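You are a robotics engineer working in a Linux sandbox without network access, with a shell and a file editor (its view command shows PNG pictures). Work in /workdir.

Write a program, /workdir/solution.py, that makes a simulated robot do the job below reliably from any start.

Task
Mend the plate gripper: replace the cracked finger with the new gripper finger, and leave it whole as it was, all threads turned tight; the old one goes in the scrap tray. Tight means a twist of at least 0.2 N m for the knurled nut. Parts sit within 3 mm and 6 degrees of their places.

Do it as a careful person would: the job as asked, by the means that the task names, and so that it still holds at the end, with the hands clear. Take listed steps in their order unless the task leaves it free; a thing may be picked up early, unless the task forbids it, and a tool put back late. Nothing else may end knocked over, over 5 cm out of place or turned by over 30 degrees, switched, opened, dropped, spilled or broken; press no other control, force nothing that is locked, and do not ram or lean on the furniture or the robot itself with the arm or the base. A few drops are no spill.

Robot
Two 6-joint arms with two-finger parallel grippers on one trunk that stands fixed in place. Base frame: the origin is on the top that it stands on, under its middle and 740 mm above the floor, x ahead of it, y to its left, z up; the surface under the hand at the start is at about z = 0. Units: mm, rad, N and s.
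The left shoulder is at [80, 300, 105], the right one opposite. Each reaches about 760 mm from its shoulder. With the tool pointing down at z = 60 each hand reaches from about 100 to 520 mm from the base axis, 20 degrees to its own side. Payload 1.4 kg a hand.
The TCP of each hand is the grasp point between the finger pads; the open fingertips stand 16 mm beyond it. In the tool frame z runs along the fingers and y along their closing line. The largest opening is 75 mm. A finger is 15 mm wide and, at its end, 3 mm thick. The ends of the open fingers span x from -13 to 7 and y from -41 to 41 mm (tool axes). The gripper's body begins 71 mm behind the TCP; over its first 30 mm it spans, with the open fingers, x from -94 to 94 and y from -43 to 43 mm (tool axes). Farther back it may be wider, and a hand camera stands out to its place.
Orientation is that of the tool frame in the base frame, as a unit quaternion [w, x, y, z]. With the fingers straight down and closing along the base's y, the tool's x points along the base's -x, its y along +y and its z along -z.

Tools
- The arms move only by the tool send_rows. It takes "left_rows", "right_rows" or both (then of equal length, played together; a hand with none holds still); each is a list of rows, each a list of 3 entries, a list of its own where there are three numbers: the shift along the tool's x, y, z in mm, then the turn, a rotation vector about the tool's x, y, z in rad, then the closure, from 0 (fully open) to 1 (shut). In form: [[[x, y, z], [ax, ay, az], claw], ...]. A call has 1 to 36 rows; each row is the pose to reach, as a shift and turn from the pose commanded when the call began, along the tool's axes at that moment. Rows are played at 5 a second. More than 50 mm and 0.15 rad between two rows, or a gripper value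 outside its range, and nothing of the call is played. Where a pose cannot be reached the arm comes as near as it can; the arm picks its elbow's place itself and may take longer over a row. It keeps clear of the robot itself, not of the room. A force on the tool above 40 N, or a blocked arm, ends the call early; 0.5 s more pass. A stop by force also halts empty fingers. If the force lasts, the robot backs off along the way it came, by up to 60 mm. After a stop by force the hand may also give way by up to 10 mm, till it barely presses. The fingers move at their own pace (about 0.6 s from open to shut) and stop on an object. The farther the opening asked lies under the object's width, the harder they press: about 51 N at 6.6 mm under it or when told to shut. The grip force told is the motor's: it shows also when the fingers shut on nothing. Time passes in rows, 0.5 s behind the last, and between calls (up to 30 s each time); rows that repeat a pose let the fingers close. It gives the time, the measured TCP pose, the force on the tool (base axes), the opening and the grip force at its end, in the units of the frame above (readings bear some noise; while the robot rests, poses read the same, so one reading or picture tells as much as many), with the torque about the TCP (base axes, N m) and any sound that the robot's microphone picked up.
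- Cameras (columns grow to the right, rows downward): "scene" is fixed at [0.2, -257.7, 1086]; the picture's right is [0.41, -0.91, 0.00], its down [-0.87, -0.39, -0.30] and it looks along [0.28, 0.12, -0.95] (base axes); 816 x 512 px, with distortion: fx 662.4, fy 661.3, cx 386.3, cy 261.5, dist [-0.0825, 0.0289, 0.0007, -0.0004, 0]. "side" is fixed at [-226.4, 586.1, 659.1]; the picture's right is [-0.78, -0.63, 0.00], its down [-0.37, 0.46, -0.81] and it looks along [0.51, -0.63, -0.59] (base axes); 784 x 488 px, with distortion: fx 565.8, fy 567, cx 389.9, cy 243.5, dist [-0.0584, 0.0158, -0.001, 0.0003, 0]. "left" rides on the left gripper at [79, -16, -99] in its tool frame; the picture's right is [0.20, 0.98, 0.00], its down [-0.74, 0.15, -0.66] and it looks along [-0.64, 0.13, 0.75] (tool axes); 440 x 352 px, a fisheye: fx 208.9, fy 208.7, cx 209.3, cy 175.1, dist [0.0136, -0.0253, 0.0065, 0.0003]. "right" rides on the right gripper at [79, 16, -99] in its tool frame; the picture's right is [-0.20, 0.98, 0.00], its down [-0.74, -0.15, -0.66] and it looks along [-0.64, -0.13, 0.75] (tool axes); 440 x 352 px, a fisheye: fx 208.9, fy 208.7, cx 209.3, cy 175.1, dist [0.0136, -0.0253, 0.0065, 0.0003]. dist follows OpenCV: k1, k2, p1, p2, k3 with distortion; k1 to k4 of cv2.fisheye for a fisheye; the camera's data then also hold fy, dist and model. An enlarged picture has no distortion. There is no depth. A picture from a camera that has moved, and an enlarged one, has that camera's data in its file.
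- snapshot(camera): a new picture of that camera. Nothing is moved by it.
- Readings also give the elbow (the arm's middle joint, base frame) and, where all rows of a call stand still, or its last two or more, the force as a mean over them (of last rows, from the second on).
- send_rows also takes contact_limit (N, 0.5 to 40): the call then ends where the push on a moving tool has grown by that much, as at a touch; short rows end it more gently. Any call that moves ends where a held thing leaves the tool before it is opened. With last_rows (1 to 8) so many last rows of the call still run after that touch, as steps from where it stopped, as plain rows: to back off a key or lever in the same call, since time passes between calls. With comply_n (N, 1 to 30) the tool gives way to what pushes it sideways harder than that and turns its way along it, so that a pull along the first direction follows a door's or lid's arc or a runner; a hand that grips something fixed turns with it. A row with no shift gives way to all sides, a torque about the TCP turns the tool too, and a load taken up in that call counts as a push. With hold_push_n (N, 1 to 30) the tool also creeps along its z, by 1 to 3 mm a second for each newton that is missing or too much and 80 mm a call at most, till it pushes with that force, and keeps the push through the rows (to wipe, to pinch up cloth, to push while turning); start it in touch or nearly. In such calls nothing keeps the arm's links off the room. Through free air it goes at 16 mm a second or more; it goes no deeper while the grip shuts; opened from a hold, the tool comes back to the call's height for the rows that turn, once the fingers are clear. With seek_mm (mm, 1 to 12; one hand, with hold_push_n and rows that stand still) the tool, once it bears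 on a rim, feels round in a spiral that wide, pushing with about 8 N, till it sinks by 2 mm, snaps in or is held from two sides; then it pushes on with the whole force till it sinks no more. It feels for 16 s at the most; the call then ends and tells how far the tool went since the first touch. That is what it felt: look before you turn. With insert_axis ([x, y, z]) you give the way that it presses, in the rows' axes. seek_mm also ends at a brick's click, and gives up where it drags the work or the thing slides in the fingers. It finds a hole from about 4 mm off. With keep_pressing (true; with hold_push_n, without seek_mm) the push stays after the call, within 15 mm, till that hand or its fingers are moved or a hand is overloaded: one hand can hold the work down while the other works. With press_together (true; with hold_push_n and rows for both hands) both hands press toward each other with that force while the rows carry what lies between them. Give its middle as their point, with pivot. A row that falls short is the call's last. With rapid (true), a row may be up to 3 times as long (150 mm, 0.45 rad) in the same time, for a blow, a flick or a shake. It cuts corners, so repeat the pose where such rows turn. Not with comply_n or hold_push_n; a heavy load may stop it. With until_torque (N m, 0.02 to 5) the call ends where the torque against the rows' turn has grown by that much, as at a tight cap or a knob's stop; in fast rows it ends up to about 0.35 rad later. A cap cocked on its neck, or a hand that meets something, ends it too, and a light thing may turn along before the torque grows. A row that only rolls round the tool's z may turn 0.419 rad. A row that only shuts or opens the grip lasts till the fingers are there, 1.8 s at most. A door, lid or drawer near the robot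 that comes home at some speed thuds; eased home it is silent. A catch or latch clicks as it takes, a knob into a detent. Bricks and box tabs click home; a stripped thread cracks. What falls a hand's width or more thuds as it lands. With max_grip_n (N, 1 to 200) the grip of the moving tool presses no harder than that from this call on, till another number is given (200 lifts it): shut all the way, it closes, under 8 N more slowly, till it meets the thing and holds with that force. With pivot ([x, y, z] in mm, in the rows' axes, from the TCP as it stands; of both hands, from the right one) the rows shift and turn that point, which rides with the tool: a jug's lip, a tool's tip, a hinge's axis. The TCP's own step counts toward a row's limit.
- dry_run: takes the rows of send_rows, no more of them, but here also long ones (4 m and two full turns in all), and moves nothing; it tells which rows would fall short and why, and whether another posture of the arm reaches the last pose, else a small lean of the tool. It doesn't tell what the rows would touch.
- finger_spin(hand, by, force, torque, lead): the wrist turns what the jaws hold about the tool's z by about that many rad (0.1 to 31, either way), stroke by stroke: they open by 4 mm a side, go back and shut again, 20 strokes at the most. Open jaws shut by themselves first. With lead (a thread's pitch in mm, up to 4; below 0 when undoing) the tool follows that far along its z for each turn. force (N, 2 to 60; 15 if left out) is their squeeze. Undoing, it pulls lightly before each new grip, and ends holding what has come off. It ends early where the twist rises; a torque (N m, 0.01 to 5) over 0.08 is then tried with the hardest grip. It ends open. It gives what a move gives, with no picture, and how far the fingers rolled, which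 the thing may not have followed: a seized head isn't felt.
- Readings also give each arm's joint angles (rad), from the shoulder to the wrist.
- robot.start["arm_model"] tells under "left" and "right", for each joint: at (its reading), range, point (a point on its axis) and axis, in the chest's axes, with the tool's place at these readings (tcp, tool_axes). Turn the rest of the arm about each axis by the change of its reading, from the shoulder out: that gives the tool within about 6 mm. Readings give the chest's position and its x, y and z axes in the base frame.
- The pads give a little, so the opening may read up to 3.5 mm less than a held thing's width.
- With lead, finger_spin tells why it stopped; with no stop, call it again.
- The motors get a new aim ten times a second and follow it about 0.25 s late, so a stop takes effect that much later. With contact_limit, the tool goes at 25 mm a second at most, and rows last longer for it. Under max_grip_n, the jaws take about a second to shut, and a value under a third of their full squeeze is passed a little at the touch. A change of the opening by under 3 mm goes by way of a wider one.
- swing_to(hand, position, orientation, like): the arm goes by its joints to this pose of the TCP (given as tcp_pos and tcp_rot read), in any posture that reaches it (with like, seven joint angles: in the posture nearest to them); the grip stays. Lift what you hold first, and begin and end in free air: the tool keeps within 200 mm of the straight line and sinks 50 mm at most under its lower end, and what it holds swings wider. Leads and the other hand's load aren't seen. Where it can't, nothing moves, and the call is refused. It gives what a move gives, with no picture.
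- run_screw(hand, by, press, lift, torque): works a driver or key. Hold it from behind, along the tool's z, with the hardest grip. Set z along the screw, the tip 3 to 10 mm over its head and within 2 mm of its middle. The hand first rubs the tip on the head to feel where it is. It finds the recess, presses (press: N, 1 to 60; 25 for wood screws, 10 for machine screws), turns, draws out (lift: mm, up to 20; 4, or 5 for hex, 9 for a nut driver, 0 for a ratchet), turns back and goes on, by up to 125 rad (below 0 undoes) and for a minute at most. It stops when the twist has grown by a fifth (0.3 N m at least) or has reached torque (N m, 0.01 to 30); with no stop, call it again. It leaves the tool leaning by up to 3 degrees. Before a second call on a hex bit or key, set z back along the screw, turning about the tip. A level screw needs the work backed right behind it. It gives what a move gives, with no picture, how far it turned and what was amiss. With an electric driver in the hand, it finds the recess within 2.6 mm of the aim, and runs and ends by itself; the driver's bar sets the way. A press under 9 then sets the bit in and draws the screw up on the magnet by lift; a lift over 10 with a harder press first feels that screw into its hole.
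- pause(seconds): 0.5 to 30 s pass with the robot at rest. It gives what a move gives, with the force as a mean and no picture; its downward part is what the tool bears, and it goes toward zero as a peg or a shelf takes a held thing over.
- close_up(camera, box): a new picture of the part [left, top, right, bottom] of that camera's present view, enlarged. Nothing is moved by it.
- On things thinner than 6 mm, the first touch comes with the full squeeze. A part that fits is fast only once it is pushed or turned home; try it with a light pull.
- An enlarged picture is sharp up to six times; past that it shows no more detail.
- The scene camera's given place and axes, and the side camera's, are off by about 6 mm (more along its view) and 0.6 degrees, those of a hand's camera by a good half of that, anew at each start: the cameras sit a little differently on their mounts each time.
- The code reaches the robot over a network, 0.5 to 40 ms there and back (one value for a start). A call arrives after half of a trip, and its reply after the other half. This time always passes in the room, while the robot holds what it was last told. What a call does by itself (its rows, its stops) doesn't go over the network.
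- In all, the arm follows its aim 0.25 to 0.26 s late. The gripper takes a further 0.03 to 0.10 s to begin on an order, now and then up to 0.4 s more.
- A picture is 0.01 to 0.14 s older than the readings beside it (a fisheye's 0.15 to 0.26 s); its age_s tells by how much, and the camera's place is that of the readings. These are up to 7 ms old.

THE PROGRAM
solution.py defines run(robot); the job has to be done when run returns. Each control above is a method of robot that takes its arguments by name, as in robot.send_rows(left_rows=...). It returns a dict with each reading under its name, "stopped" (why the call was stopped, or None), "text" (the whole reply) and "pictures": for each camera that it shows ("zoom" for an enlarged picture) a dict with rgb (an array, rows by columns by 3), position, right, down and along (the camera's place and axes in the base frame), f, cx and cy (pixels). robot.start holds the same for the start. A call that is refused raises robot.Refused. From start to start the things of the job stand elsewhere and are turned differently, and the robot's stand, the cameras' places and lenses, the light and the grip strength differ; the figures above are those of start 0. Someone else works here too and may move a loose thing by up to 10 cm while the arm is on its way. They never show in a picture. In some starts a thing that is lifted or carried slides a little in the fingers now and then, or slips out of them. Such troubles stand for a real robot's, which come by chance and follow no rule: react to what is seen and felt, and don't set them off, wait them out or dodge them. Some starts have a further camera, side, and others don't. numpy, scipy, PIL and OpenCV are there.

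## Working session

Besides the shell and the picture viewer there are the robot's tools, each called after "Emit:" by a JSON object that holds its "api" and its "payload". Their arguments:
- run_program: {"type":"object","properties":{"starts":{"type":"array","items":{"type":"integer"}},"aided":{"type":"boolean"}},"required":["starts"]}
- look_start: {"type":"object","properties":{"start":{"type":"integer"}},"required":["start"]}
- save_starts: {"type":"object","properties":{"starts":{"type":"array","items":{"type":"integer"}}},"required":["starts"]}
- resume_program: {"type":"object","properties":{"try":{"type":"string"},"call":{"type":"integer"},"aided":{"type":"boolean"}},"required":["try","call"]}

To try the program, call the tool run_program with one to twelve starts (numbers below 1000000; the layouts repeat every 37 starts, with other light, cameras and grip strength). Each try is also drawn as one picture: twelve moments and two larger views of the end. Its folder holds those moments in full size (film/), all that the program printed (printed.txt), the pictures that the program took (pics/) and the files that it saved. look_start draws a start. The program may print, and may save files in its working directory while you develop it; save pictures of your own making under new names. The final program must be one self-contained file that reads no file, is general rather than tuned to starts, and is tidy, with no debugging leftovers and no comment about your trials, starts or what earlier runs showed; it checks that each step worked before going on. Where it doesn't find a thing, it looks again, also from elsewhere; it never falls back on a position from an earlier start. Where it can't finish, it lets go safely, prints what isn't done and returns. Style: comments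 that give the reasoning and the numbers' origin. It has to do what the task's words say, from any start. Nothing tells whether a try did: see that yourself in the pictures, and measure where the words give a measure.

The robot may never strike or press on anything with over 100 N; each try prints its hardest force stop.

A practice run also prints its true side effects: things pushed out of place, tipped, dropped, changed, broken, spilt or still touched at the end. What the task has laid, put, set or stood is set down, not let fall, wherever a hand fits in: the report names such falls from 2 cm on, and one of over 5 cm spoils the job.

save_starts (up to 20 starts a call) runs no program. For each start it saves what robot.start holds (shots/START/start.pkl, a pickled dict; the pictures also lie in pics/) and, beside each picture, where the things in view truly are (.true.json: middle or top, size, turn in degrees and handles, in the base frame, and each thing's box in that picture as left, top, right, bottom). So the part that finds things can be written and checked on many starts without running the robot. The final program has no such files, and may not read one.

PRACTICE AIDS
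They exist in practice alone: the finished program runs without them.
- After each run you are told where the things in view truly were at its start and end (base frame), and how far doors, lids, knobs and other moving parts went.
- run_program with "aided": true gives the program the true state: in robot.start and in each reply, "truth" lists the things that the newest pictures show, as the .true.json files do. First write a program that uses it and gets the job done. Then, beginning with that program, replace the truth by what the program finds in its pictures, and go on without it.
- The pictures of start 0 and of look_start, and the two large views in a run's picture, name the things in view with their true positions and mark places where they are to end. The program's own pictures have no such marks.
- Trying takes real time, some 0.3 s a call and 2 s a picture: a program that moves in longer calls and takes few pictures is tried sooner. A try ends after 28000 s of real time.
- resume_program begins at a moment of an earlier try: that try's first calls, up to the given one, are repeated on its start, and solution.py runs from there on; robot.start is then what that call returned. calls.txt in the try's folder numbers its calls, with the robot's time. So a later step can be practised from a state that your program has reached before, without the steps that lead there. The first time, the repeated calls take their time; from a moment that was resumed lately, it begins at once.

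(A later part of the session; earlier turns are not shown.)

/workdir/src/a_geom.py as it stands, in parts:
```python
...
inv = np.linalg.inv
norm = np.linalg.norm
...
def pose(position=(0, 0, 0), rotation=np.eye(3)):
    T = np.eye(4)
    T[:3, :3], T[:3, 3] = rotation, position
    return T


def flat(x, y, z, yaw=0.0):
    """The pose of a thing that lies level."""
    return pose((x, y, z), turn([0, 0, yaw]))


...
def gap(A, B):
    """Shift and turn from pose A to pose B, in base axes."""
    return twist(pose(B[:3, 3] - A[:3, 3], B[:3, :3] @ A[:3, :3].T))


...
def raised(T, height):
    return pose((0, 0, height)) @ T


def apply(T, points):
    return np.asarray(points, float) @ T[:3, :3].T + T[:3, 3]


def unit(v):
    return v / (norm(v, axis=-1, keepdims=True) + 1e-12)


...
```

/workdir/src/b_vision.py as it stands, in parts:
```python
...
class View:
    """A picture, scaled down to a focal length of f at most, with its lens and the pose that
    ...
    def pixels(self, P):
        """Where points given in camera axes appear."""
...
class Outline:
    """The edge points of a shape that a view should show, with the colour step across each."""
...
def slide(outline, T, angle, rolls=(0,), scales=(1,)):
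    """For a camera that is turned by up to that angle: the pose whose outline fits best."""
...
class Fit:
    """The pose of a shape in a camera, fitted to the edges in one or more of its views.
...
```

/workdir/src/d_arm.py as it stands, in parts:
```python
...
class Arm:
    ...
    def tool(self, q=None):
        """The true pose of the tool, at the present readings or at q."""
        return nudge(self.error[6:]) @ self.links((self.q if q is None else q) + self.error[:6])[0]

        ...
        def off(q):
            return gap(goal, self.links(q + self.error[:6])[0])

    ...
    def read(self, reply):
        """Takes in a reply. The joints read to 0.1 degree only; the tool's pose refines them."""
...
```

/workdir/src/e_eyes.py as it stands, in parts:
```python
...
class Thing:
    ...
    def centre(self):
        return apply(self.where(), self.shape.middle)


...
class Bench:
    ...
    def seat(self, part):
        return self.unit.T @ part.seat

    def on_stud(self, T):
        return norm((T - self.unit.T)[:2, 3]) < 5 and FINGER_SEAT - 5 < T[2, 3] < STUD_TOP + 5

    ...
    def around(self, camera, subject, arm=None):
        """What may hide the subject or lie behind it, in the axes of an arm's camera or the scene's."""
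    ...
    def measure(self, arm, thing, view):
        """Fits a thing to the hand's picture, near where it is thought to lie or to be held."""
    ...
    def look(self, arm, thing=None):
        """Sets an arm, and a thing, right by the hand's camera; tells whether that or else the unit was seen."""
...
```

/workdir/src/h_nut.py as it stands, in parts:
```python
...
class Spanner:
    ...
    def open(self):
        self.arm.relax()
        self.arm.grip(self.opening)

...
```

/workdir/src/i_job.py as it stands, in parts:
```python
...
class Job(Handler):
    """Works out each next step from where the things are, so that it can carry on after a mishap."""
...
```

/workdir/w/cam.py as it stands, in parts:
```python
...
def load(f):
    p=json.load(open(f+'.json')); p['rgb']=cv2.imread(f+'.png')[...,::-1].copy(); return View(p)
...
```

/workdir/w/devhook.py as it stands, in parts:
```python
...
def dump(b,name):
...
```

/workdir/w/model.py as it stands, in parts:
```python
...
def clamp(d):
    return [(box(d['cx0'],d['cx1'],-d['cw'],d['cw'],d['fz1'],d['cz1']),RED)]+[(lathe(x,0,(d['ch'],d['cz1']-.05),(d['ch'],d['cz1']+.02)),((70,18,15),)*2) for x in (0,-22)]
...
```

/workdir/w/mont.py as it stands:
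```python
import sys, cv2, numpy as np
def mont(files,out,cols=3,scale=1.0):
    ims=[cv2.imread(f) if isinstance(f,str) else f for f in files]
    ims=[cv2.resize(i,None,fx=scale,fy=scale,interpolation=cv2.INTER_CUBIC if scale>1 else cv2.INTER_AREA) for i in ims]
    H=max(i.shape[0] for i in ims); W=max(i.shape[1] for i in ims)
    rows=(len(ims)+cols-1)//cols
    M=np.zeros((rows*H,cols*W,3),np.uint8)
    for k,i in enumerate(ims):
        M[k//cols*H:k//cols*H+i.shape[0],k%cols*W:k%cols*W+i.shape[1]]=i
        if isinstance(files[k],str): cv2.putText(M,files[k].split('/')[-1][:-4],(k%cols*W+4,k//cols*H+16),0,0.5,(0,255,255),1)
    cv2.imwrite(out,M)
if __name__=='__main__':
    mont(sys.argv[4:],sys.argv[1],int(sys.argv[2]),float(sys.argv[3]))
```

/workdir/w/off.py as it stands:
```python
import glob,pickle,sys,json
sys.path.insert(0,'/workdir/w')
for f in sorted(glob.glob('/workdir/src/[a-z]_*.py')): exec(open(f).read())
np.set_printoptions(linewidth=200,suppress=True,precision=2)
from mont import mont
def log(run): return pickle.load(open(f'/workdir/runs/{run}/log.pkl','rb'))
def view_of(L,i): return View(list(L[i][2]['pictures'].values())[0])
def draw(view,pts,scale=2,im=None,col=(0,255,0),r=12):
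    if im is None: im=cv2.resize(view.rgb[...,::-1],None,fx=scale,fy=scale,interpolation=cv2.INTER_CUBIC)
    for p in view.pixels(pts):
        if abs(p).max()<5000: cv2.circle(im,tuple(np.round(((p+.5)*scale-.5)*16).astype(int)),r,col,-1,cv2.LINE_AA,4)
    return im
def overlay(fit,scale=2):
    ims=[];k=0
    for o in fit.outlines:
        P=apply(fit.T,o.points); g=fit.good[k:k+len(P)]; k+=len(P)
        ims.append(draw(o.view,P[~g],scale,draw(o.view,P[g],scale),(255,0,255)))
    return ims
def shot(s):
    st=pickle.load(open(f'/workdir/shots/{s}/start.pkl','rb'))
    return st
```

View /tmp/m1.png

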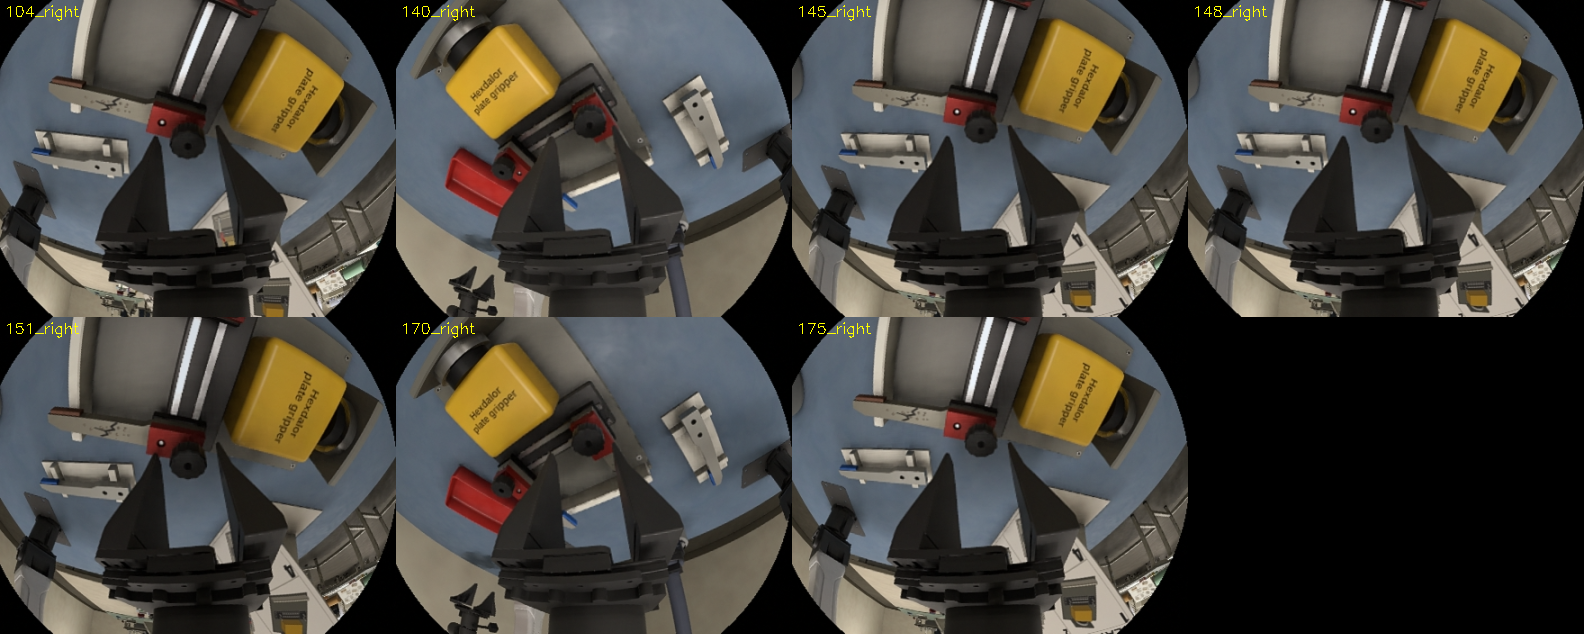

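Emit:
{"api": "run_program", "payload": {"starts": [1024,1025,1026,1027,1028,1029,1030,1031,1032,1033,1034,1035]}}

```text
start 1024: the program ran to its end; ended at 1859 s after 873 calls; force stops 0; side effects: none; picture: runs/053_start1024/film.png
truly, at the start (base frame, mm): gripper finger middle [257.0, 8.0, 42.0], turned 90.0 degrees; finger clamp middle [307.0, 8.0, 52.0], turned -90.0 degrees; gripper finger middle [253.0, -221.0, 23.0], turned -118.0 degrees; finger clamp middle [307.0, -108.0, 52.0], turned -90.0 degrees; knurled nut middle [318.0, 8.0, 65.0], turned -90.0 degrees; knurled nut middle [318.0, -108.0, 65.0], turned -90.0 degrees; cracked finger middle [257.0, -108.0, 42.0], turned -90.0 degrees; scrap top [205.0, 109.0, 4.0], turned -89.0 degrees; leaflet middle [576.0, -373.0, 133.0], turned -103.0 degrees; spares rest middle [255.0, -222.0, 9.0], turned -118.0 degrees; scrap tray middle [205.0, 109.0, 15.0], turned -89.0 degrees
truly, at the end (base frame, mm): gripper finger middle [257.0, 8.0, 42.0], turned 90.0 degrees; finger clamp middle [307.0, 8.0, 52.0], turned -90.0 degrees; gripper finger middle [256.0, -109.0, 42.0], turned -89.0 degrees; finger clamp middle [307.0, -108.0, 52.0], turned -88.0 degrees; knurled nut middle [318.0, 8.0, 65.0], turned -90.0 degrees; knurled nut middle [318.0, -108.0, 65.0], turned 55.0 degrees; cracked finger middle [204.0, 102.0, 10.0], turned -89.0 degrees; scrap top [205.0, 102.0, 4.0], turned -89.0 degrees; spares rest middle [255.0, -222.0, 9.0], turned -118.0 degrees; scrap tray middle [205.0, 102.0, 15.0], turned -89.0 degrees
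Stopped: too much went wrong
Not done: the other knurled nut is not known to be tight

start 1025: the program ran to its end; ended at 728 s after 426 calls; force stops 0; side effects: none; picture: runs/053_start1025/film.png
truly, at the start (base frame, mm): gripper finger middle [257.0, 8.0, 42.0], turned 90.0 degrees; finger clamp middle [307.0, 8.0, 52.0], turned -90.0 degrees; gripper finger middle [278.0, -243.0, 23.0], turned -73.0 degrees; finger clamp middle [307.0, -108.0, 52.0], turned -90.0 degrees; knurled nut middle [318.0, 8.0, 65.0], turned -90.0 degrees; knurled nut middle [318.0, -108.0, 65.0], turned -90.0 degrees; cracked finger middle [257.0, -108.0, 42.0], turned -90.0 degrees; scrap top [286.0, 169.0, 4.0], turned -96.0 degrees; leaflet middle [541.0, -309.0, 133.0], turned -105.0 degrees; spares rest middle [280.0, -242.0, 9.0], turned -73.0 degrees; scrap tray middle [286.0, 169.0, 15.0], turned -96.0 degrees
truly, at the end (base frame, mm): gripper finger middle [257.0, 8.0, 42.0], turned 90.0 degrees; finger clamp middle [307.0, 8.0, 52.0], turned -90.0 degrees; gripper finger middle [257.0, -108.0, 42.0], turned -90.0 degrees; finger clamp middle [307.0, -108.0, 52.0], turned -91.0 degrees; knurled nut middle [318.0, 8.0, 65.0], turned -111.0 degrees; knurled nut middle [318.0, -108.0, 65.0], turned -68.0 degrees; cracked finger middle [281.0, 168.0, 10.0], turned -96.0 degrees; scrap top [286.0, 162.0, 4.0], turned -96.0 degrees; spares rest middle [280.0, -242.0, 9.0], turned -73.0 degrees; scrap tray middle [286.0, 162.0, 15.0], turned -96.0 degrees
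The plate gripper is mended.

start 1026: the program ran to its end; ended at 745 s after 439 calls; force stops 0; side effects: none; picture: runs/053_start1026/film.png
truly, at the start (base frame, mm): gripper finger middle [257.0, 108.0, 42.0], turned 90.0 degrees; finger clamp middle [307.0, 108.0, 52.0], turned -90.0 degrees; gripper finger middle [358.0, -111.0, 23.0], turned -129.0 degrees; finger clamp middle [307.0, -8.0, 52.0], turned -90.0 degrees; knurled nut middle [318.0, 108.0, 65.0], turned -90.0 degrees; knurled nut middle [318.0, -8.0, 65.0], turned -90.0 degrees; cracked finger middle [257.0, -8.0, 42.0], turned -90.0 degrees; scrap top [402.0, 222.0, 4.0], turned -106.0 degrees; scrap tray middle [402.0, 222.0, 15.0], turned -106.0 degrees; leaflet middle [613.0, -271.0, 133.0], turned -95.0 degrees; spares rest middle [359.0, -112.0, 9.0], turned -129.0 degrees
truly, at the end (base frame, mm): gripper finger middle [257.0, 108.0, 42.0], turned 90.0 degrees; finger clamp middle [307.0, 108.0, 52.0], turned -90.0 degrees; gripper finger middle [257.0, -8.0, 42.0], turned -90.0 degrees; finger clamp middle [307.0, -8.0, 52.0], turned -89.0 degrees; knurled nut middle [318.0, 108.0, 65.0], turned -111.0 degrees; knurled nut middle [318.0, -8.0, 65.0], turned 82.0 degrees; cracked finger middle [400.0, 220.0, 10.0], turned -104.0 degrees; scrap top [399.0, 216.0, 4.0], turned -104.0 degrees
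The plate gripper is mended.

start 1027: the program ran to its end; ended at 805 s after 465 calls; force stops 0; side effects: none; picture: runs/053_start1027/film.png
truly, at the start (base frame, mm): gripper finger middle [157.0, 158.0, 42.0], turned 90.0 degrees; finger clamp middle [207.0, 158.0, 52.0], turned -90.0 degrees; gripper finger middle [167.0, -82.0, 23.0], turned -120.0 degrees; finger clamp middle [207.0, 42.0, 52.0], turned -90.0 degrees; knurled nut middle [218.0, 158.0, 65.0], turned -90.0 degrees; knurled nut middle [218.0, 42.0, 65.0], turned -90.0 degrees; cracked finger middle [157.0, 42.0, 42.0], turned -90.0 degrees; scrap top [262.0, 303.0, 4.0], turned -94.0 degrees; scrap tray middle [262.0, 303.0, 15.0], turned -94.0 degrees; leaflet middle [453.0, -179.0, 133.0], turned -100.0 degrees; spares rest middle [169.0, -83.0, 9.0], turned -120.0 degrees
truly, at the end (base frame, mm): gripper finger middle [157.0, 158.0, 42.0], turned 90.0 degrees; finger clamp middle [207.0, 158.0, 52.0], turned -90.0 degrees; gripper finger middle [156.0, 43.0, 42.0], turned -92.0 degrees; finger clamp middle [207.0, 42.0, 52.0], turned -90.0 degrees; knurled nut middle [218.0, 158.0, 65.0], turned -112.0 degrees; knurled nut middle [218.0, 42.0, 65.0], turned 78.0 degrees; cracked finger middle [259.0, 300.0, 10.0], turned -94.0 degrees; scrap top [261.0, 295.0, 4.0], turned -94.0 degrees; scrap tray middle [261.0, 295.0, 15.0], turned -94.0 degrees
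The plate gripper is mended.

start 1028: the program ran to its end; ended at 733 s after 439 calls; force stops 0; side effects: none; picture: runs/053_start1028/film.png
truly, at the start (base frame, mm): gripper finger middle [257.0, 8.0, 42.0], turned 90.0 degrees; finger clamp middle [307.0, 8.0, 52.0], turned -90.0 degrees; gripper finger middle [223.0, -211.0, 23.0], turned -114.0 degrees; finger clamp middle [307.0, -108.0, 52.0], turned -90.0 degrees; knurled nut middle [318.0, 8.0, 65.0], turned -90.0 degrees; knurled nut middle [318.0, -108.0, 65.0], turned -90.0 degrees; cracked finger middle [257.0, -108.0, 42.0], turned -90.0 degrees; scrap top [285.0, 187.0, 4.0], turned -95.0 degrees; leaflet middle [553.0, -371.0, 133.0], turned -97.0 degrees; scrap tray middle [285.0, 187.0, 15.0], turned -95.0 degrees; spares rest middle [225.0, -212.0, 9.0], turned -114.0 degrees
truly, at the end (base frame, mm): gripper finger middle [257.0, 8.0, 42.0], turned 90.0 degrees; finger clamp middle [307.0, 8.0, 52.0], turned -90.0 degrees; gripper finger middle [256.0, -108.0, 42.0], turned -90.0 degrees; finger clamp middle [307.0, -108.0, 52.0], turned -93.0 degrees; knurled nut middle [318.0, 8.0, 65.0], turned -111.0 degrees; knurled nut middle [318.0, -108.0, 65.0], turned 63.0 degrees; cracked finger middle [282.0, 185.0, 10.0], turned -94.0 degrees; scrap top [285.0, 179.0, 4.0], turned -95.0 degrees; spares rest middle [225.0, -212.0, 9.0], turned -114.0 degrees; scrap tray middle [285.0, 179.0, 15.0], turned -95.0 degrees
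The plate gripper is mended.

start 1029: the program ran to its end; ended at 783 s after 463 calls; force stops 0; side effects: none; picture: runs/053_start1029/film.png
truly, at the start (base frame, mm): gripper finger middle [257.0, 58.0, 42.0], turned 90.0 degrees; finger clamp middle [307.0, 58.0, 52.0], turned -90.0 degrees; gripper finger middle [203.0, -166.0, 23.0], turned -80.0 degrees; finger clamp middle [307.0, -58.0, 52.0], turned -90.0 degrees; knurled nut middle [318.0, 58.0, 65.0], turned -90.0 degrees; knurled nut middle [318.0, -58.0, 65.0], turned -90.0 degrees; cracked finger middle [257.0, -58.0, 42.0], turned -90.0 degrees; scrap top [422.0, 186.0, 4.0], turned -71.0 degrees; leaflet middle [512.0, -319.0, 133.0], turned -95.0 degrees; scrap tray middle [422.0, 186.0, 15.0], turned -71.0 degrees; spares rest middle [205.0, -165.0, 9.0], turned -80.0 degrees
truly, at the end (base frame, mm): gripper finger middle [257.0, 58.0, 42.0], turned 90.0 degrees; finger clamp middle [307.0, 58.0, 52.0], turned -90.0 degrees; gripper finger middle [256.0, -58.0, 42.0], turned -90.0 degrees; finger clamp middle [307.0, -58.0, 52.0], turned -92.0 degrees; knurled nut middle [318.0, 58.0, 65.0], turned -111.0 degrees; knurled nut middle [318.0, -58.0, 65.0], turned 74.0 degrees; cracked finger middle [418.0, 192.0, 10.0], turned -71.0 degrees; scrap top [419.0, 193.0, 4.0], turned -71.0 degrees; spares rest middle [205.0, -165.0, 9.0], turned -80.0 degrees
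The plate gripper is mended.

start 1030: the program ran to its end; ended at 1358 s after 871 calls; force stops 0; side effects: none; picture: runs/053_start1030/film.png
truly, at the start (base frame, mm): gripper finger middle [257.0, 108.0, 42.0], turned 90.0 degrees; finger clamp middle [307.0, 108.0, 52.0], turned -90.0 degrees; gripper finger middle [235.0, -153.0, 23.0], turned -57.0 degrees; finger clamp middle [307.0, -8.0, 52.0], turned -90.0 degrees; knurled nut middle [318.0, 108.0, 65.0], turned -90.0 degrees; knurled nut middle [318.0, -8.0, 65.0], turned -90.0 degrees; cracked finger middle [257.0, -8.0, 42.0], turned -90.0 degrees; scrap top [302.0, 242.0, 4.0], turned -52.0 degrees; scrap tray middle [302.0, 242.0, 15.0], turned -52.0 degrees; leaflet middle [582.0, -287.0, 133.0], turned -86.0 degrees; spares rest middle [236.0, -152.0, 9.0], turned -57.0 degrees
truly, at the end (base frame, mm): gripper finger middle [257.0, 108.0, 42.0], turned 90.0 degrees; finger clamp middle [307.0, 108.0, 52.0], turned -90.0 degrees; gripper finger middle [256.0, -8.0, 42.0], turned -90.0 degrees; finger clamp middle [307.0, -8.0, 52.0], turned -90.0 degrees; knurled nut middle [318.0, 108.0, 65.0], turned -90.0 degrees; knurled nut middle [318.0, -8.0, 65.0], turned -149.0 degrees; cracked finger middle [301.0, 243.0, 10.0], turned -53.0 degrees; scrap top [306.0, 240.0, 4.0], turned -55.0 degrees; scrap tray middle [306.0, 240.0, 15.0], turned -55.0 degrees; spares rest middle [236.0, -152.0, 9.0], turned -57.0 degrees
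Stopped: too much went wrong
Not done: the other knurled nut is not known to be tight

start 1031: the program ran to its end; ended at 744 s after 431 calls; force stops 0; side effects: none; picture: runs/053_start1031/film.png
truly, at the start (base frame, mm): gripper finger middle [257.0, 58.0, 42.0], turned 90.0 degrees; finger clamp middle [307.0, 58.0, 52.0], turned -90.0 degrees; gripper finger middle [268.0, -183.0, 23.0], turned -54.0 degrees; finger clamp middle [307.0, -58.0, 52.0], turned -90.0 degrees; knurled nut middle [318.0, 58.0, 65.0], turned -90.0 degrees; knurled nut middle [318.0, -58.0, 65.0], turned -90.0 degrees; cracked finger middle [257.0, -58.0, 42.0], turned -90.0 degrees; scrap top [243.0, 206.0, 4.0], turned -108.0 degrees; scrap tray middle [243.0, 206.0, 15.0], turned -108.0 degrees; spares rest middle [270.0, -182.0, 9.0], turned -54.0 degrees; leaflet middle [610.0, -180.0, 133.0], turned -97.0 degrees
truly, at the end (base frame, mm): gripper finger middle [257.0, 58.0, 42.0], turned 90.0 degrees; finger clamp middle [307.0, 58.0, 52.0], turned -90.0 degrees; gripper finger middle [256.0, -58.0, 42.0], turned -90.0 degrees; finger clamp middle [307.0, -58.0, 52.0], turned -88.0 degrees; knurled nut middle [318.0, 58.0, 65.0], turned -111.0 degrees; knurled nut middle [318.0, -58.0, 65.0], turned 53.0 degrees; cracked finger middle [239.0, 204.0, 10.0], turned -108.0 degrees; scrap top [240.0, 199.0, 4.0], turned -108.0 degrees; scrap tray middle [240.0, 199.0, 15.0], turned -108.0 degrees; spares rest middle [270.0, -182.0, 9.0], turned -54.0 degrees
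The plate gripper is mended.

start 1032: the program ran to its end; ended at 744 s after 426 calls; force stops 0; side effects: none; picture: runs/053_start1032/film.png
truly, at the start (base frame, mm): gripper finger middle [257.0, 58.0, 42.0], turned 90.0 degrees; finger clamp middle [307.0, 58.0, 52.0], turned -90.0 degrees; gripper finger middle [287.0, -182.0, 23.0], turned -105.0 degrees; finger clamp middle [307.0, -58.0, 52.0], turned -90.0 degrees; knurled nut middle [318.0, 58.0, 65.0], turned -90.0 degrees; knurled nut middle [318.0, -58.0, 65.0], turned -90.0 degrees; cracked finger middle [257.0, -58.0, 42.0], turned -90.0 degrees; scrap top [267.0, 235.0, 4.0], turned -71.0 degrees; leaflet middle [560.0, -338.0, 133.0], turned -71.0 degrees; scrap tray middle [267.0, 235.0, 15.0], turned -71.0 degrees; spares rest middle [288.0, -182.0, 9.0], turned -105.0 degrees
truly, at the end (base frame, mm): gripper finger middle [257.0, 58.0, 42.0], turned 90.0 degrees; finger clamp middle [307.0, 58.0, 52.0], turned -90.0 degrees; gripper finger middle [256.0, -58.0, 42.0], turned -90.0 degrees; finger clamp middle [307.0, -58.0, 52.0], turned -90.0 degrees; knurled nut middle [318.0, 58.0, 65.0], turned -111.0 degrees; knurled nut middle [318.0, -58.0, 65.0], turned 74.0 degrees; cracked finger middle [265.0, 233.0, 10.0], turned -71.0 degrees; scrap top [269.0, 227.0, 4.0], turned -71.0 degrees; scrap tray middle [269.0, 227.0, 15.0], turned -71.0 degrees; spares rest middle [288.0, -182.0, 9.0], turned -105.0 degrees
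The plate gripper is mended.

start 1033: the program ran to its end; ended at 773 s after 456 calls; force stops 0; side effects: none; picture: runs/053_start1033/film.png
truly, at the start (base frame, mm): gripper finger middle [207.0, 58.0, 42.0], turned 90.0 degrees; finger clamp middle [257.0, 58.0, 52.0], turned -90.0 degrees; gripper finger middle [186.0, -193.0, 23.0], turned -69.0 degrees; finger clamp middle [257.0, -58.0, 52.0], turned -90.0 degrees; knurled nut middle [268.0, 58.0, 65.0], turned -90.0 degrees; knurled nut middle [268.0, -58.0, 65.0], turned -90.0 degrees; cracked finger middle [207.0, -58.0, 42.0], turned -90.0 degrees; scrap top [281.0, 214.0, 4.0], turned -102.0 degrees; leaflet middle [454.0, -328.0, 133.0], turned -101.0 degrees; scrap tray middle [281.0, 214.0, 15.0], turned -102.0 degrees; spares rest middle [187.0, -193.0, 9.0], turned -69.0 degrees
truly, at the end (base frame, mm): gripper finger middle [207.0, 58.0, 42.0], turned 90.0 degrees; finger clamp middle [257.0, 58.0, 52.0], turned -90.0 degrees; gripper finger middle [206.0, -58.0, 42.0], turned -90.0 degrees; finger clamp middle [257.0, -58.0, 52.0], turned -91.0 degrees; knurled nut middle [268.0, 58.0, 65.0], turned -110.0 degrees; knurled nut middle [268.0, -58.0, 65.0], turned 40.0 degrees; cracked finger middle [277.0, 213.0, 10.0], turned -100.0 degrees; scrap top [278.0, 207.0, 4.0], turned -102.0 degrees; spares rest middle [187.0, -193.0, 9.0], turned -69.0 degrees; scrap tray middle [278.0, 207.0, 15.0], turned -102.0 degrees; leaflet middle [454.0, -328.0, 133.0], turned -101.0 degrees
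The plate gripper is mended.

start 1034: the program ran to its end; ended at 807 s after 457 calls; force stops 0; side effects: none; picture: runs/053_start1034/film.png
truly, at the start (base frame, mm): gripper finger middle [207.0, 108.0, 42.0], turned 90.0 degrees; finger clamp middle [257.0, 108.0, 52.0], turned -90.0 degrees; gripper finger middle [206.0, -119.0, 23.0], turned -123.0 degrees; finger clamp middle [257.0, -8.0, 52.0], turned -90.0 degrees; knurled nut middle [268.0, 108.0, 65.0], turned -90.0 degrees; knurled nut middle [268.0, -8.0, 65.0], turned -90.0 degrees; cracked finger middle [207.0, -8.0, 42.0], turned -90.0 degrees; scrap top [361.0, 268.0, 4.0], turned -61.0 degrees; scrap tray middle [361.0, 268.0, 15.0], turned -61.0 degrees; spares rest middle [207.0, -120.0, 9.0], turned -123.0 degrees; leaflet middle [509.0, -106.0, 133.0], turned -111.0 degrees
truly, at the end (base frame, mm): gripper finger middle [207.0, 108.0, 42.0], turned 90.0 degrees; finger clamp middle [257.0, 108.0, 52.0], turned -90.0 degrees; gripper finger middle [206.0, -8.0, 42.0], turned -90.0 degrees; finger clamp middle [257.0, -8.0, 52.0], turned -90.0 degrees; knurled nut middle [268.0, 108.0, 65.0], turned -111.0 degrees; knurled nut middle [268.0, -8.0, 65.0], turned 167.0 degrees; cracked finger middle [357.0, 274.0, 10.0], turned -61.0 degrees; scrap top [357.0, 275.0, 4.0], turned -61.0 degrees; scrap tray middle [357.0, 275.0, 15.0], turned -61.0 degrees; spares rest middle [207.0, -120.0, 9.0], turned -123.0 degrees
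The plate gripper is mended.

start 1035: the program ran to its end; ended at 757 s after 423 calls; force stops 0; side effects: none; picture: runs/053_start1035/film.png
truly, at the start (base frame, mm): gripper finger middle [157.0, 8.0, 42.0], turned 90.0 degrees; finger clamp middle [207.0, 8.0, 52.0], turned -90.0 degrees; gripper finger middle [223.0, -233.0, 23.0], turned -90.0 degrees; finger clamp middle [207.0, -108.0, 52.0], turned -90.0 degrees; knurled nut middle [218.0, 8.0, 65.0], turned -90.0 degrees; knurled nut middle [218.0, -108.0, 65.0], turned -90.0 degrees; cracked finger middle [157.0, -108.0, 42.0], turned -90.0 degrees; scrap top [237.0, 180.0, 4.0], turned -73.0 degrees; spares rest middle [224.0, -233.0, 9.0], turned -90.0 degrees; leaflet middle [451.0, -390.0, 133.0], turned -96.0 degrees; scrap tray middle [237.0, 180.0, 15.0], turned -73.0 degrees
truly, at the end (base frame, mm): gripper finger middle [157.0, 8.0, 42.0], turned 90.0 degrees; finger clamp middle [207.0, 8.0, 52.0], turned -90.0 degrees; gripper finger middle [157.0, -109.0, 42.0], turned -89.0 degrees; finger clamp middle [207.0, -108.0, 52.0], turned -88.0 degrees; knurled nut middle [218.0, 8.0, 65.0], turned -112.0 degrees; knurled nut middle [218.0, -108.0, 65.0], turned 88.0 degrees; cracked finger middle [236.0, 177.0, 10.0], turned -72.0 degrees; scrap top [238.0, 173.0, 4.0], turned -73.0 degrees; spares rest middle [224.0, -233.0, 9.0], turned -90.0 degrees; leaflet middle [451.0, -390.0, 133.0], turned -96.0 degrees; scrap tray middle [238.0, 173.0, 15.0], turned -73.0 degrees
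The plate gripper is mended.
```

```bash
cd /workdir && md5sum solution.py && for s in 1024 1030; do echo "== $s"; awk '$1>=400 && $1<=480' runs/053_start$s/calls.txt | awk '{printf "%s:%d:%s ", $1,$2,substr($4,1,5)} END{print ""}' | fold -w 200; ls runs/053_start$s/pics | grep png | tail -40 | tr '\n' ' '; echo; done
```

```text
e529b7dacef26b631a7531482e57bd55  solution.py
== 1024
400:678:send_ 401:683:send_ 402:684:pause 403:684:snaps 404:685:pause 405:685:close 406:685:snaps 407:688:send_ 408:696:send_ 409:701:send_ 410:701:close 411:702:close 412:702:close 413:702:close 414:
706:send_ 415:714:send_ 416:720:send_ 417:721:pause 418:721:snaps 419:722:pause 420:722:close 421:722:snaps 422:724:send_ 423:732:send_ 424:738:send_ 425:738:close 426:738:close 427:739:close 428:739:
close 429:743:send_ 430:750:send_ 431:756:send_ 432:757:pause 433:757:snaps 434:759:pause 435:759:close 436:759:snaps 437:761:send_ 438:769:send_ 439:775:send_ 440:775:close 441:775:close 442:775:clos
e 443:776:close 444:778:send_ 445:786:send_ 446:792:send_ 447:793:pause 448:793:snaps 449:794:pause 450:794:close 451:794:snaps 452:797:send_ 453:804:send_ 454:810:send_ 455:810:close 456:811:close 45
7:811:close 458:811:close 459:814:send_ 460:821:send_ 461:827:send_ 462:828:pause 463:828:snaps 464:830:pause 465:830:close 466:830:snaps 467:832:send_ 468:840:send_ 469:846:send_ 470:846:close 471:84
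6:close 472:847:close 473:847:close 474:850:send_ 475:858:send_ 476:864:send_ 477:865:pause 478:865:snaps 479:866:pause 480:866:close 
844_zoom.png 845_zoom.png 850_right.png 852_zoom.png 853_right.png 857_zoom.png 858_zoom.png 859_zoom.png 860_zoom.png 866_right.png 868_zoom.png 869_right.png 873_zoom.png 874_zoom.png 875_zoom.png 876_zoom.png 881_right.png 883_zoom.png 884_right.png 888_zoom.png 889_zoom.png 890_zoom.png 891_zoom.png 896_right.png 898_zoom.png 899_right.png 904_zoom.png 905_zoom.png 906_zoom.png 907_zoom.png 912_right.png 914_zoom.png 915_right.png 919_zoom.png 920_zoom.png 921_zoom.png 922_zoom.png 927_right.png 929_zoom.png 930_right.png 
== 1030
400:623:send_ 401:624:send_ 402:625:send_ 403:628:send_ 404:630:send_ 405:631:send_ 406:632:send_ 407:640:send_ 408:640:send_ 409:642:send_ 410:645:send_ 411:647:send_ 412:648:send_ 413:649:send_ 414:
657:send_ 415:658:send_ 416:659:send_ 417:663:send_ 418:664:send_ 419:665:send_ 420:666:send_ 421:674:send_ 422:674:send_ 423:676:send_ 424:680:send_ 425:681:pause 426:681:snaps 427:682:send_ 428:683:
send_ 429:685:send_ 430:692:send_ 431:693:send_ 432:694:send_ 433:695:send_ 434:699:send_ 435:700:send_ 436:701:send_ 437:702:send_ 438:704:send_ 439:706:send_ 440:708:send_ 441:710:send_ 442:712:send
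_ 443:714:send_ 444:715:send_ 445:716:send_ 446:718:send_ 447:722:send_ 448:723:send_ 449:724:send_ 450:725:send_ 451:726:send_ 452:728:send_ 453:730:send_ 454:733:send_ 455:735:send_ 456:736:send_ 45
7:737:send_ 458:739:send_ 459:739:send_ 460:741:send_ 461:744:send_ 462:745:send_ 463:746:send_ 464:747:send_ 465:749:send_ 466:749:send_ 467:751:send_ 468:752:send_ 469:753:pause 470:753:close 471:75
3:snaps 472:762:send_ 473:768:send_ 474:769:send_ 475:774:send_ 476:775:pause 477:775:snaps 478:776:pause 479:776:close 480:776:snaps 
851_zoom.png 852_zoom.png 856_left.png 858_zoom.png 859_left.png 862_zoom.png 863_zoom.png 864_zoom.png 865_zoom.png 870_left.png 872_zoom.png 873_left.png 876_zoom.png 877_zoom.png 878_zoom.png 879_zoom.png 883_left.png 885_zoom.png 886_left.png 889_zoom.png 890_zoom.png 891_zoom.png 892_zoom.png 896_left.png 898_zoom.png 899_left.png 902_zoom.png 903_zoom.png 904_zoom.png 905_zoom.png 909_left.png 911_zoom.png 912_left.png 916_zoom.png 917_zoom.png 918_zoom.png 919_zoom.png 923_left.png 925_zoom.png 926_left.png 
```

View /workdir/runs/053_start1024/film.png

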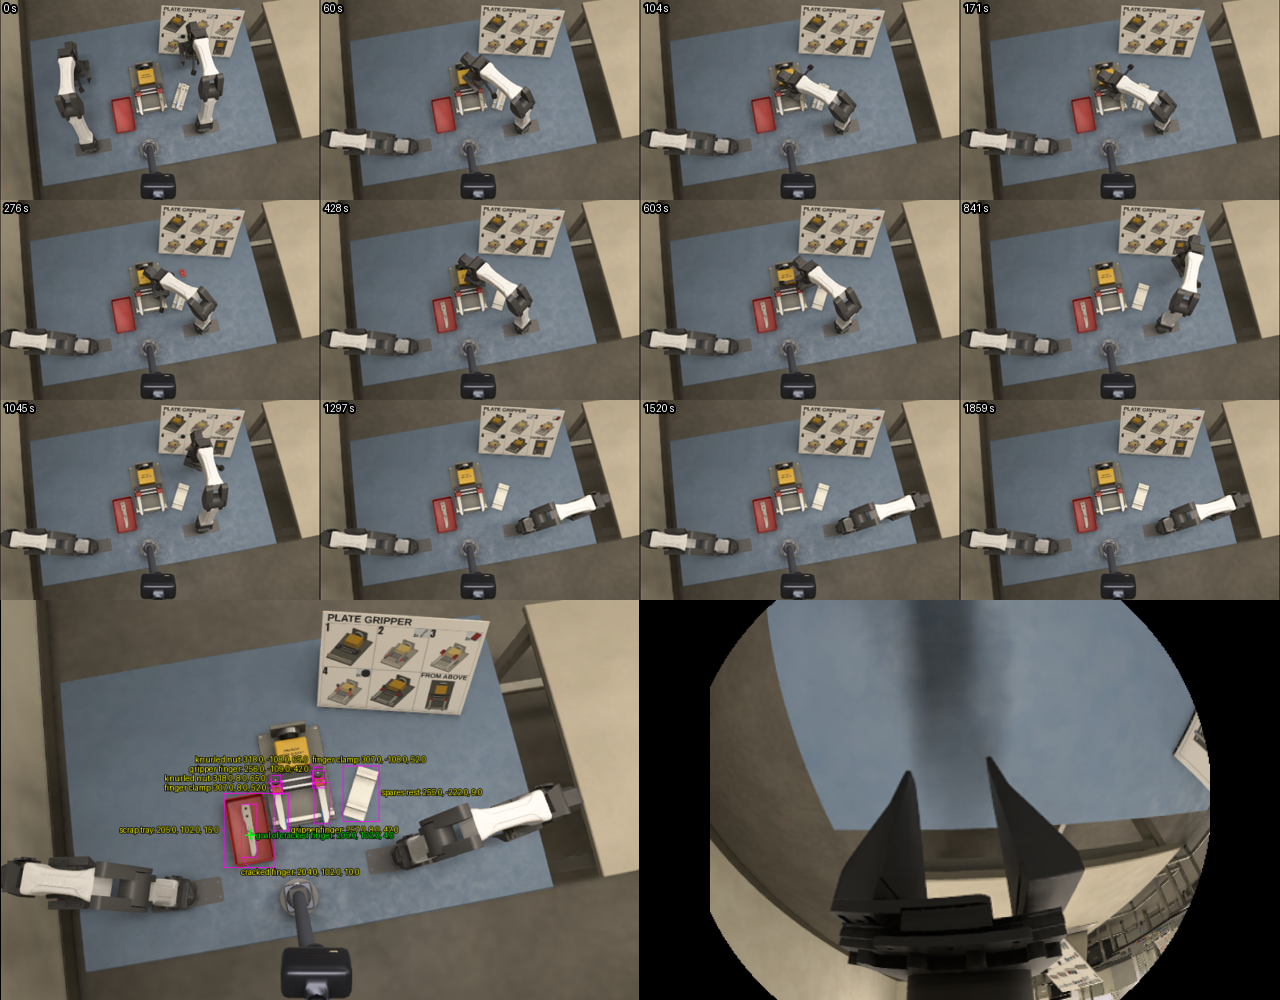

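```bash
cd /workdir && grep -n "is self.nut\|is not self.nut\|(self.nut" src/*.py | cut -c1-170; cat > w/t65.py <<'EOF'
exec(open('/workdir/w/off.py').read())
ims=[]
for run,lay,side,U,pairs in (('053_start1024',25,'right',(318,-108),[(852,853),(868,869),(883,884),(929,930)]),('053_start1030',31,'left',(318,-8),[(858,859),(872,873),(885,886),(925,926)])):
    D=f'/workdir/runs/{run}/pics/'
    def pic(n):
        p=json.load(open(D+n+'.json')); p['rgb']=cv2.imread(D+n+'.png')[...,::-1].copy(); return p
    st=shot(lay); st['pictures']={c:pic('000_'+c) for c in ('scene','left','right')}
    class R: start=st
    j=Job(R()); j.unit.T=flat(*U,0,0)
    for p in (j.nut,j.other_nut,j.clamp,j.new): p.T=j.seat(p)
    arm=j.arms[side=='left']; arm.opening=44
    for z,n in pairs:
        v=View(pic('%03d_%s'%(n,side))); camera=v.pose; prior=inv(camera)@j.unit.T
        others,up=j.around(camera,j.unit,arm),prior[:3,2]
        o=Outline(v,j.unit.shape,prior,others,up)
        f=Fit([v],j.unit.shape,slide(o,prior,0.16,(-.08,0,.08),(.93,1,1.07)),prior,[20]*3+[.1]*3,prior,others,up)
        cam=j.unit.T@inv(f.T); arm.camera=lambda:cam
        T0=j.other_nut.T=j.seat(j.other_nut)
        P=apply(inv(cam)@T0,j.nut.shape.corners); vz=View(pic('%03d_zoom'%z),P[:,2].mean()/0.5)
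        fits=[]; b0=best_fit
        def best_fit(*a,**k):
            r=b0(*a,**k); fits.append(r); return r
        ok=j.measure(arm,j.other_nut,vz); best_fit=b0
        print(run,n,'unit %.2f'%f.share,ok,[('%.2f'%f.share,int(f.count),bool(f.hued)) for f in fits],gap(T0,cam@fits[0].T))
        ims.append(overlay(fits[0],2)[0])
mont(ims,'/tmp/m1.png',4,1)
EOF
python3 w/t65.py; echo; for nm in "other knurled nut" "knurled nut"; do echo "$nm:"; grep -h -E "measure $nm [0-9]" runs/04[0-9]*/trace.txt runs/051*/trace.txt | sed -E 's/.* ([0-9]\.[0-9][0-9])\/.*/\1/' | python3 -c "
import sys,numpy as np
a=np.array([float(x) for x in sys.stdin]); print(len(a),np.sort(a)[:25],np.percentile(a,[5,25,50,75,95]))"; done
```

```text
src/e_eyes.py:138:        return norm(off[:2]) < 2.5 and off[2] < 2 and (tilt(part.where()) if part is self.nut else norm(off[3:])) < 0.07
src/e_eyes.py:357:            spread = [3, 1, 1, 0.03, 0.03, 0.03] if thing is self.nut else [3, 1.5, 1.5, 0.04, 0.04, 0.15]
src/e_eyes.py:363:        turns = [0] if thing is self.nut else range(-4, 5)
src/e_eyes.py:367:        if thing in self.parts and not (fit and fit.share > (0.45 if thing is self.nut else 0.8)):
src/e_eyes.py:373:        if not (fit and fit.hued and fit.share > (0.45 if thing in (self.nut, self.tray) else 0.57)):
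src/f_plan.py:164:        for part in (self.nut, self.other_nut, self.clamp, self.old):
src/g_hands.py:19:        if part is not self.nut and abs(grip[0, 1]) < 0.5 and abs(askew) > 0.1:
src/g_hands.py:134:                part is self.nut or self.lower(arm, part, seat, PIN_TOP, seat[2, 3] - 3, seat[2, 3] + 4.5)):
src/g_hands.py:207:        self.turn_over(part) if upside_down and part is not self.nut else self.tip_over(part)
src/h_nut.py:76:        self.nut.unscrewed = np.clip(self.nut.unscrewed + PITCH * turned / (2 * np.pi), 0, THREAD)
src/h_nut.py:132:            slack = 2 * np.pi * max(self.nut.unscrewed / PITCH - 1, 0)  # it can't seat before the last turn
src/i_job.py:26:        spanner.arm.go(raised(spanner.arm.tool(), self.lift_off(self.nut.where()) + 3), 30)
src/i_job.py:41:        yaws = np.arange(12) * np.pi / 6 if part is self.nut else [0]
src/i_job.py:46:        part.T = raised(seat, THREAD * (part is self.nut))
src/i_job.py:49:        if self.seated(part, THREAD * (part is self.nut)):
src/i_job.py:57:        if tight and self.seated(self.nut):
src/i_job.py:58:            self.tight.append(self.nut)
src/i_job.py:60:            self.fitted.remove(self.nut)
src/i_job.py:76:        in_the_way = [part for part in (self.nut, self.clamp) if not self.on_table(part)]
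src/i_job.py:78:        if self.nut in to_fit and not self.nut.holder and self.on_stud(self.nut.T):
src/i_job.py:131:                   for nut in (self.nut, self.other_nut)]
053_start1024 853 unit 0.72 False [('0.48', 46, True)] [ 0.1  -1.2   0.19  0.    0.    0.47]
053_start1024 869 unit 0.73 False [('0.50', 46, True)] [ 0.19 -1.22  0.21 -0.    0.   -0.45]
053_start1024 884 unit 0.73 False [('0.52', 50, True)] [ 0.13 -1.2   0.31 -0.    0.    0.15]
053_start1024 930 unit 0.72 False [('0.46', 43, True)] [ 0.11 -1.26  0.35  0.    0.   -0.12]
053_start1030 859 unit 0.82 False [('0.47', 48, True)] [-0.79 -0.9  -0.05  0.    0.   -0.47]
053_start1030 873 unit 0.84 False [('0.55', 55, True)] [-0.69 -0.69 -0.04  0.    0.    0.6 ]
053_start1030 886 unit 0.84 False [('0.55', 54, True)] [-0.71 -0.67  0.03 -0.    0.01 -0.15]
053_start1030 926 unit 0.84 False [('0.51', 52, True)] [-0.83 -0.81  0.   -0.    0.   -0.46]

other knurled nut:
35 [0.59 0.6  0.61 0.62 0.64 0.64 0.64 0.64 0.66 0.66 0.66 0.67 0.67 0.67
 0.67 0.68 0.68 0.68 0.7  0.7  0.71 0.71 0.71 0.72 0.74] [0.607 0.66  0.68  0.745 0.8  ]
knurled nut:
449 [0.01 0.02 0.4  0.45 0.48 0.48 0.49 0.49 0.51 0.52 0.53 0.55 0.55 0.56
 0.56 0.56 0.57 0.57 0.57 0.57 0.57 0.57 0.57 0.58 0.58] [0.574 0.64  0.69  0.75  0.8  ]
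```

View /tmp/m1.png

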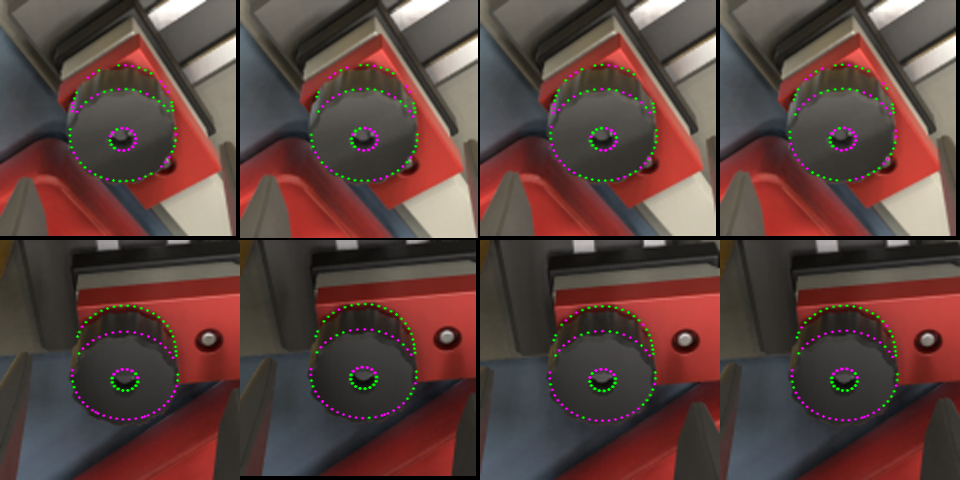

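```bash
cd /workdir && cat > w/t66.py <<'EOF'
exec(open('/workdir/w/off.py').read())
from multiprocessing import Pool
def one(d):
    out=[]
    try: L=pickle.load(open(d+'/log.pkl','rb'))
    except Exception: return out
    class R: start=L[0][2]
    j=Job(R())
    for i,(n,k,r) in enumerate(L):
        if n!='close_up' or not isinstance(r,dict) or '_things' not in r or k['camera']=='scene': continue
        a=0 if k['camera']=='right' else 1; arm=j.arms[a]; tool,arm.eye,arm.opening=r['_arms'][a]
        Ts=dict(r['_things'])
        for t in j.things: t.T=Ts[t.name]
        if j.unit.T is None or j.nut.T is None: continue
        v=View(r['pictures']['zoom']); h,w=v.rgb.shape[:2]; cam=tool@arm.eye
        def centred(t): return t.T is not None and norm(v.pixels(apply(inv(cam),t.centre()))-[w/2,h/2])<0.12*w
        cases=[]
        if arm.opening<30: continue
        for t in (j.nut,j.other_nut):
            if centred(t): cases.append(('true '+('stud' if t is j.other_nut or j.on_stud(t.T) else 'table'),t,t.T))
        if not cases and centred(j.clamp) and j.on_stud(j.clamp.T) and not j.on_stud(j.nut.T):
            cases=[('false stud',j.nut,raised(j.seat(j.nut),z)) for z in (0,6)]
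        if not cases: continue
        # camera pose by the unit, as in look()
        s=L[i+1]
        if s[0]=='snapshot':
            vs=View(s[2]['pictures'][arm.side]); prior=inv(cam)@j.unit.T; others,up=j.around(cam,j.unit,arm),prior[:3,2]
            f=Fit([vs],j.unit.shape,prior,prior,[5]*3+[.03]*3,prior,others,up)
            if f.share>.55: cam=j.unit.T@inv(f.T)
        for name,t,T0 in cases:
            t.T=T0; T=inv(cam)@T0; res=[]
            if 'stud' in name: frame,prior,spread=T,T,[0.6,0.6,4,.03,.03,.05]
            else: frame,prior,spread=inv(cam)@pose(t.centre()),None,[8,8,1,.02,.02,.15]
            for grain in (0.5,0.65,0.8):
                vz=View(r['pictures']['zoom'],apply(T,t.shape.corners)[:,2].mean()/grain)
                f=best_fit(vz,t.shape,[T],frame,12,spread,j.around(cam,t,arm),cam[2,:3],prior)
                res+=[f.share,f.hued,*gap(T0,cam@f.T)[:3]] if f else [0,0,0,0,0]
            out.append((name,d[-13:],i,np.array(res,float)))
    return out
if __name__=='__main__':
    with Pool(4) as p: A=sum(p.map(one,sorted(glob.glob('/workdir/runs/04[0-9]_*')+glob.glob('/workdir/runs/051_*'))),[])
    pickle.dump(A,open('/tmp/t66.pkl','wb'))
    for name in ('true stud','true table','false stud'):
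        X=np.array([a[3] for a in A if a[0]==name]).reshape(-1,3,5); print(name,len(X))
        for g in range(3): print('  grain',g,np.percentile(X[:,g,0],[0,1,5,25,50,75,95,99,100]),'hued %.2f'%X[:,g,1].mean(),'max hued share %.2f'%(X[:,g,0]*X[:,g,1]).max(),'z',np.percentile(X[:,g,4],[1,50,99]))
EOF
time OMP_NUM_THREADS=1 python3 w/t66.py
```

```text
true stud 170
  grain 0 [0.46 0.51 0.57 0.66 0.7  0.74 0.81 0.85 0.87] hued 1.00 max hued share 0.87 z [-1.38  0.51  1.48]
  grain 1 [0.32 0.55 0.59 0.66 0.72 0.81 0.87 0.9  0.91] hued 1.00 max hued share 0.91 z [-1.58  0.4   1.35]
  grain 2 [0.28 0.55 0.64 0.69 0.74 0.84 0.91 0.94 0.98] hued 1.00 max hued share 0.98 z [-1.65  0.38  1.2 ]
true table 88
  grain 0 [0.02 0.47 0.57 0.6  0.63 0.66 0.71 0.73 0.74] hued 1.00 max hued share 0.74 z [-0.08  0.16  0.45]
  grain 1 [0.04 0.49 0.58 0.62 0.65 0.68 0.73 0.74 0.74] hued 1.00 max hued share 0.74 z [-0.11  0.15  0.44]
  grain 2 [0.09 0.49 0.6  0.67 0.69 0.72 0.76 0.78 0.78] hued 1.00 max hued share 0.78 z [-0.12  0.17  0.42]
false stud 1228
  grain 0 [0.   0.03 0.06 0.11 0.15 0.24 0.4  0.46 0.56] hued 0.57 max hued share 0.56 z [-10.82  -1.82   4.03]
  grain 1 [0.   0.06 0.08 0.12 0.17 0.25 0.44 0.5  0.56] hued 0.58 max hued share 0.56 z [-10.68  -1.89   3.58]
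  grain 2 [0.   0.06 0.09 0.14 0.18 0.27 0.43 0.51 0.58] hued 0.60 max hued share 0.49 z [-5.93 -1.79  3.28]
real	7m42.679s
user	14m18.009s
sys	0m12.089s
```

```bash
cd /workdir && cat > w/t67.py <<'EOF'
exec(open('/workdir/w/off.py').read())
A=pickle.load(open('/tmp/t66.pkl','rb'))
F=sorted([a for a in A if a[0]=='false stud' and a[3][1]],key=lambda a:-a[3][0])
print(np.percentile([a[3][0] for a in F],[50,90,95,99,100]),len(F))
T=sorted([a for a in A if a[0].startswith('true')],key=lambda a:a[3][0])
ims=[]
for a in F[:10]+T[:5]:
    print(a[0],a[1],a[2],a[3][:5])
    d=glob.glob('/workdir/runs/*'+a[1].split('/')[-1])[0]; L=pickle.load(open(d+'/log.pkl','rb'))
    ims.append(cv2.resize(L[a[2]][2]['pictures']['zoom']['rgb'][...,::-1],(300,240)))
mont(ims,'/tmp/m1.png',5,1)
EOF
python3 w/t67.py
```

```text
[0.12 0.18 0.2  0.22 0.56] 696
false stud /044_start138 363 [ 0.56  1.   -0.05 -0.14 -4.16]
false stud /045_start154 632 [ 0.24  1.   -0.05  0.02 -1.24]
false stud /045_start145 457 [ 0.24  1.    0.02  0.06 -1.63]
false stud /045_start145 249 [ 0.24  1.    0.02 -0.08 -1.57]
false stud /044_start142 135 [ 0.23  1.   -0.23  0.31 -6.77]
false stud /044_start138 385 [ 0.23  1.   -0.46  0.11 -0.73]
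false stud /046_start157 700 [ 0.22  1.   -0.04  0.18 -1.53]
false stud /045_start152 373 [ 0.22  1.   -0.02 -0.01 -0.51]
false stud s/040_start43 122 [ 0.22  1.   -0.26  0.27 -6.75]
false stud s/040_start43 267 [ 0.22  1.   -0.04  0.15 -1.52]
true table /044_start139 267 [ 0.02  1.   -5.29 -0.01 -0.01]
true stud /047_start299 28 [ 0.46  1.    1.06  0.23 -0.46]
true stud /044_start136 385 [0.5  1.   0.09 0.02 0.77]
true stud /045_start146 30 [0.51 1.   0.13 0.02 0.96]
true stud /044_start140 423 [ 0.51  1.   -0.16 -0.13  0.55]
```

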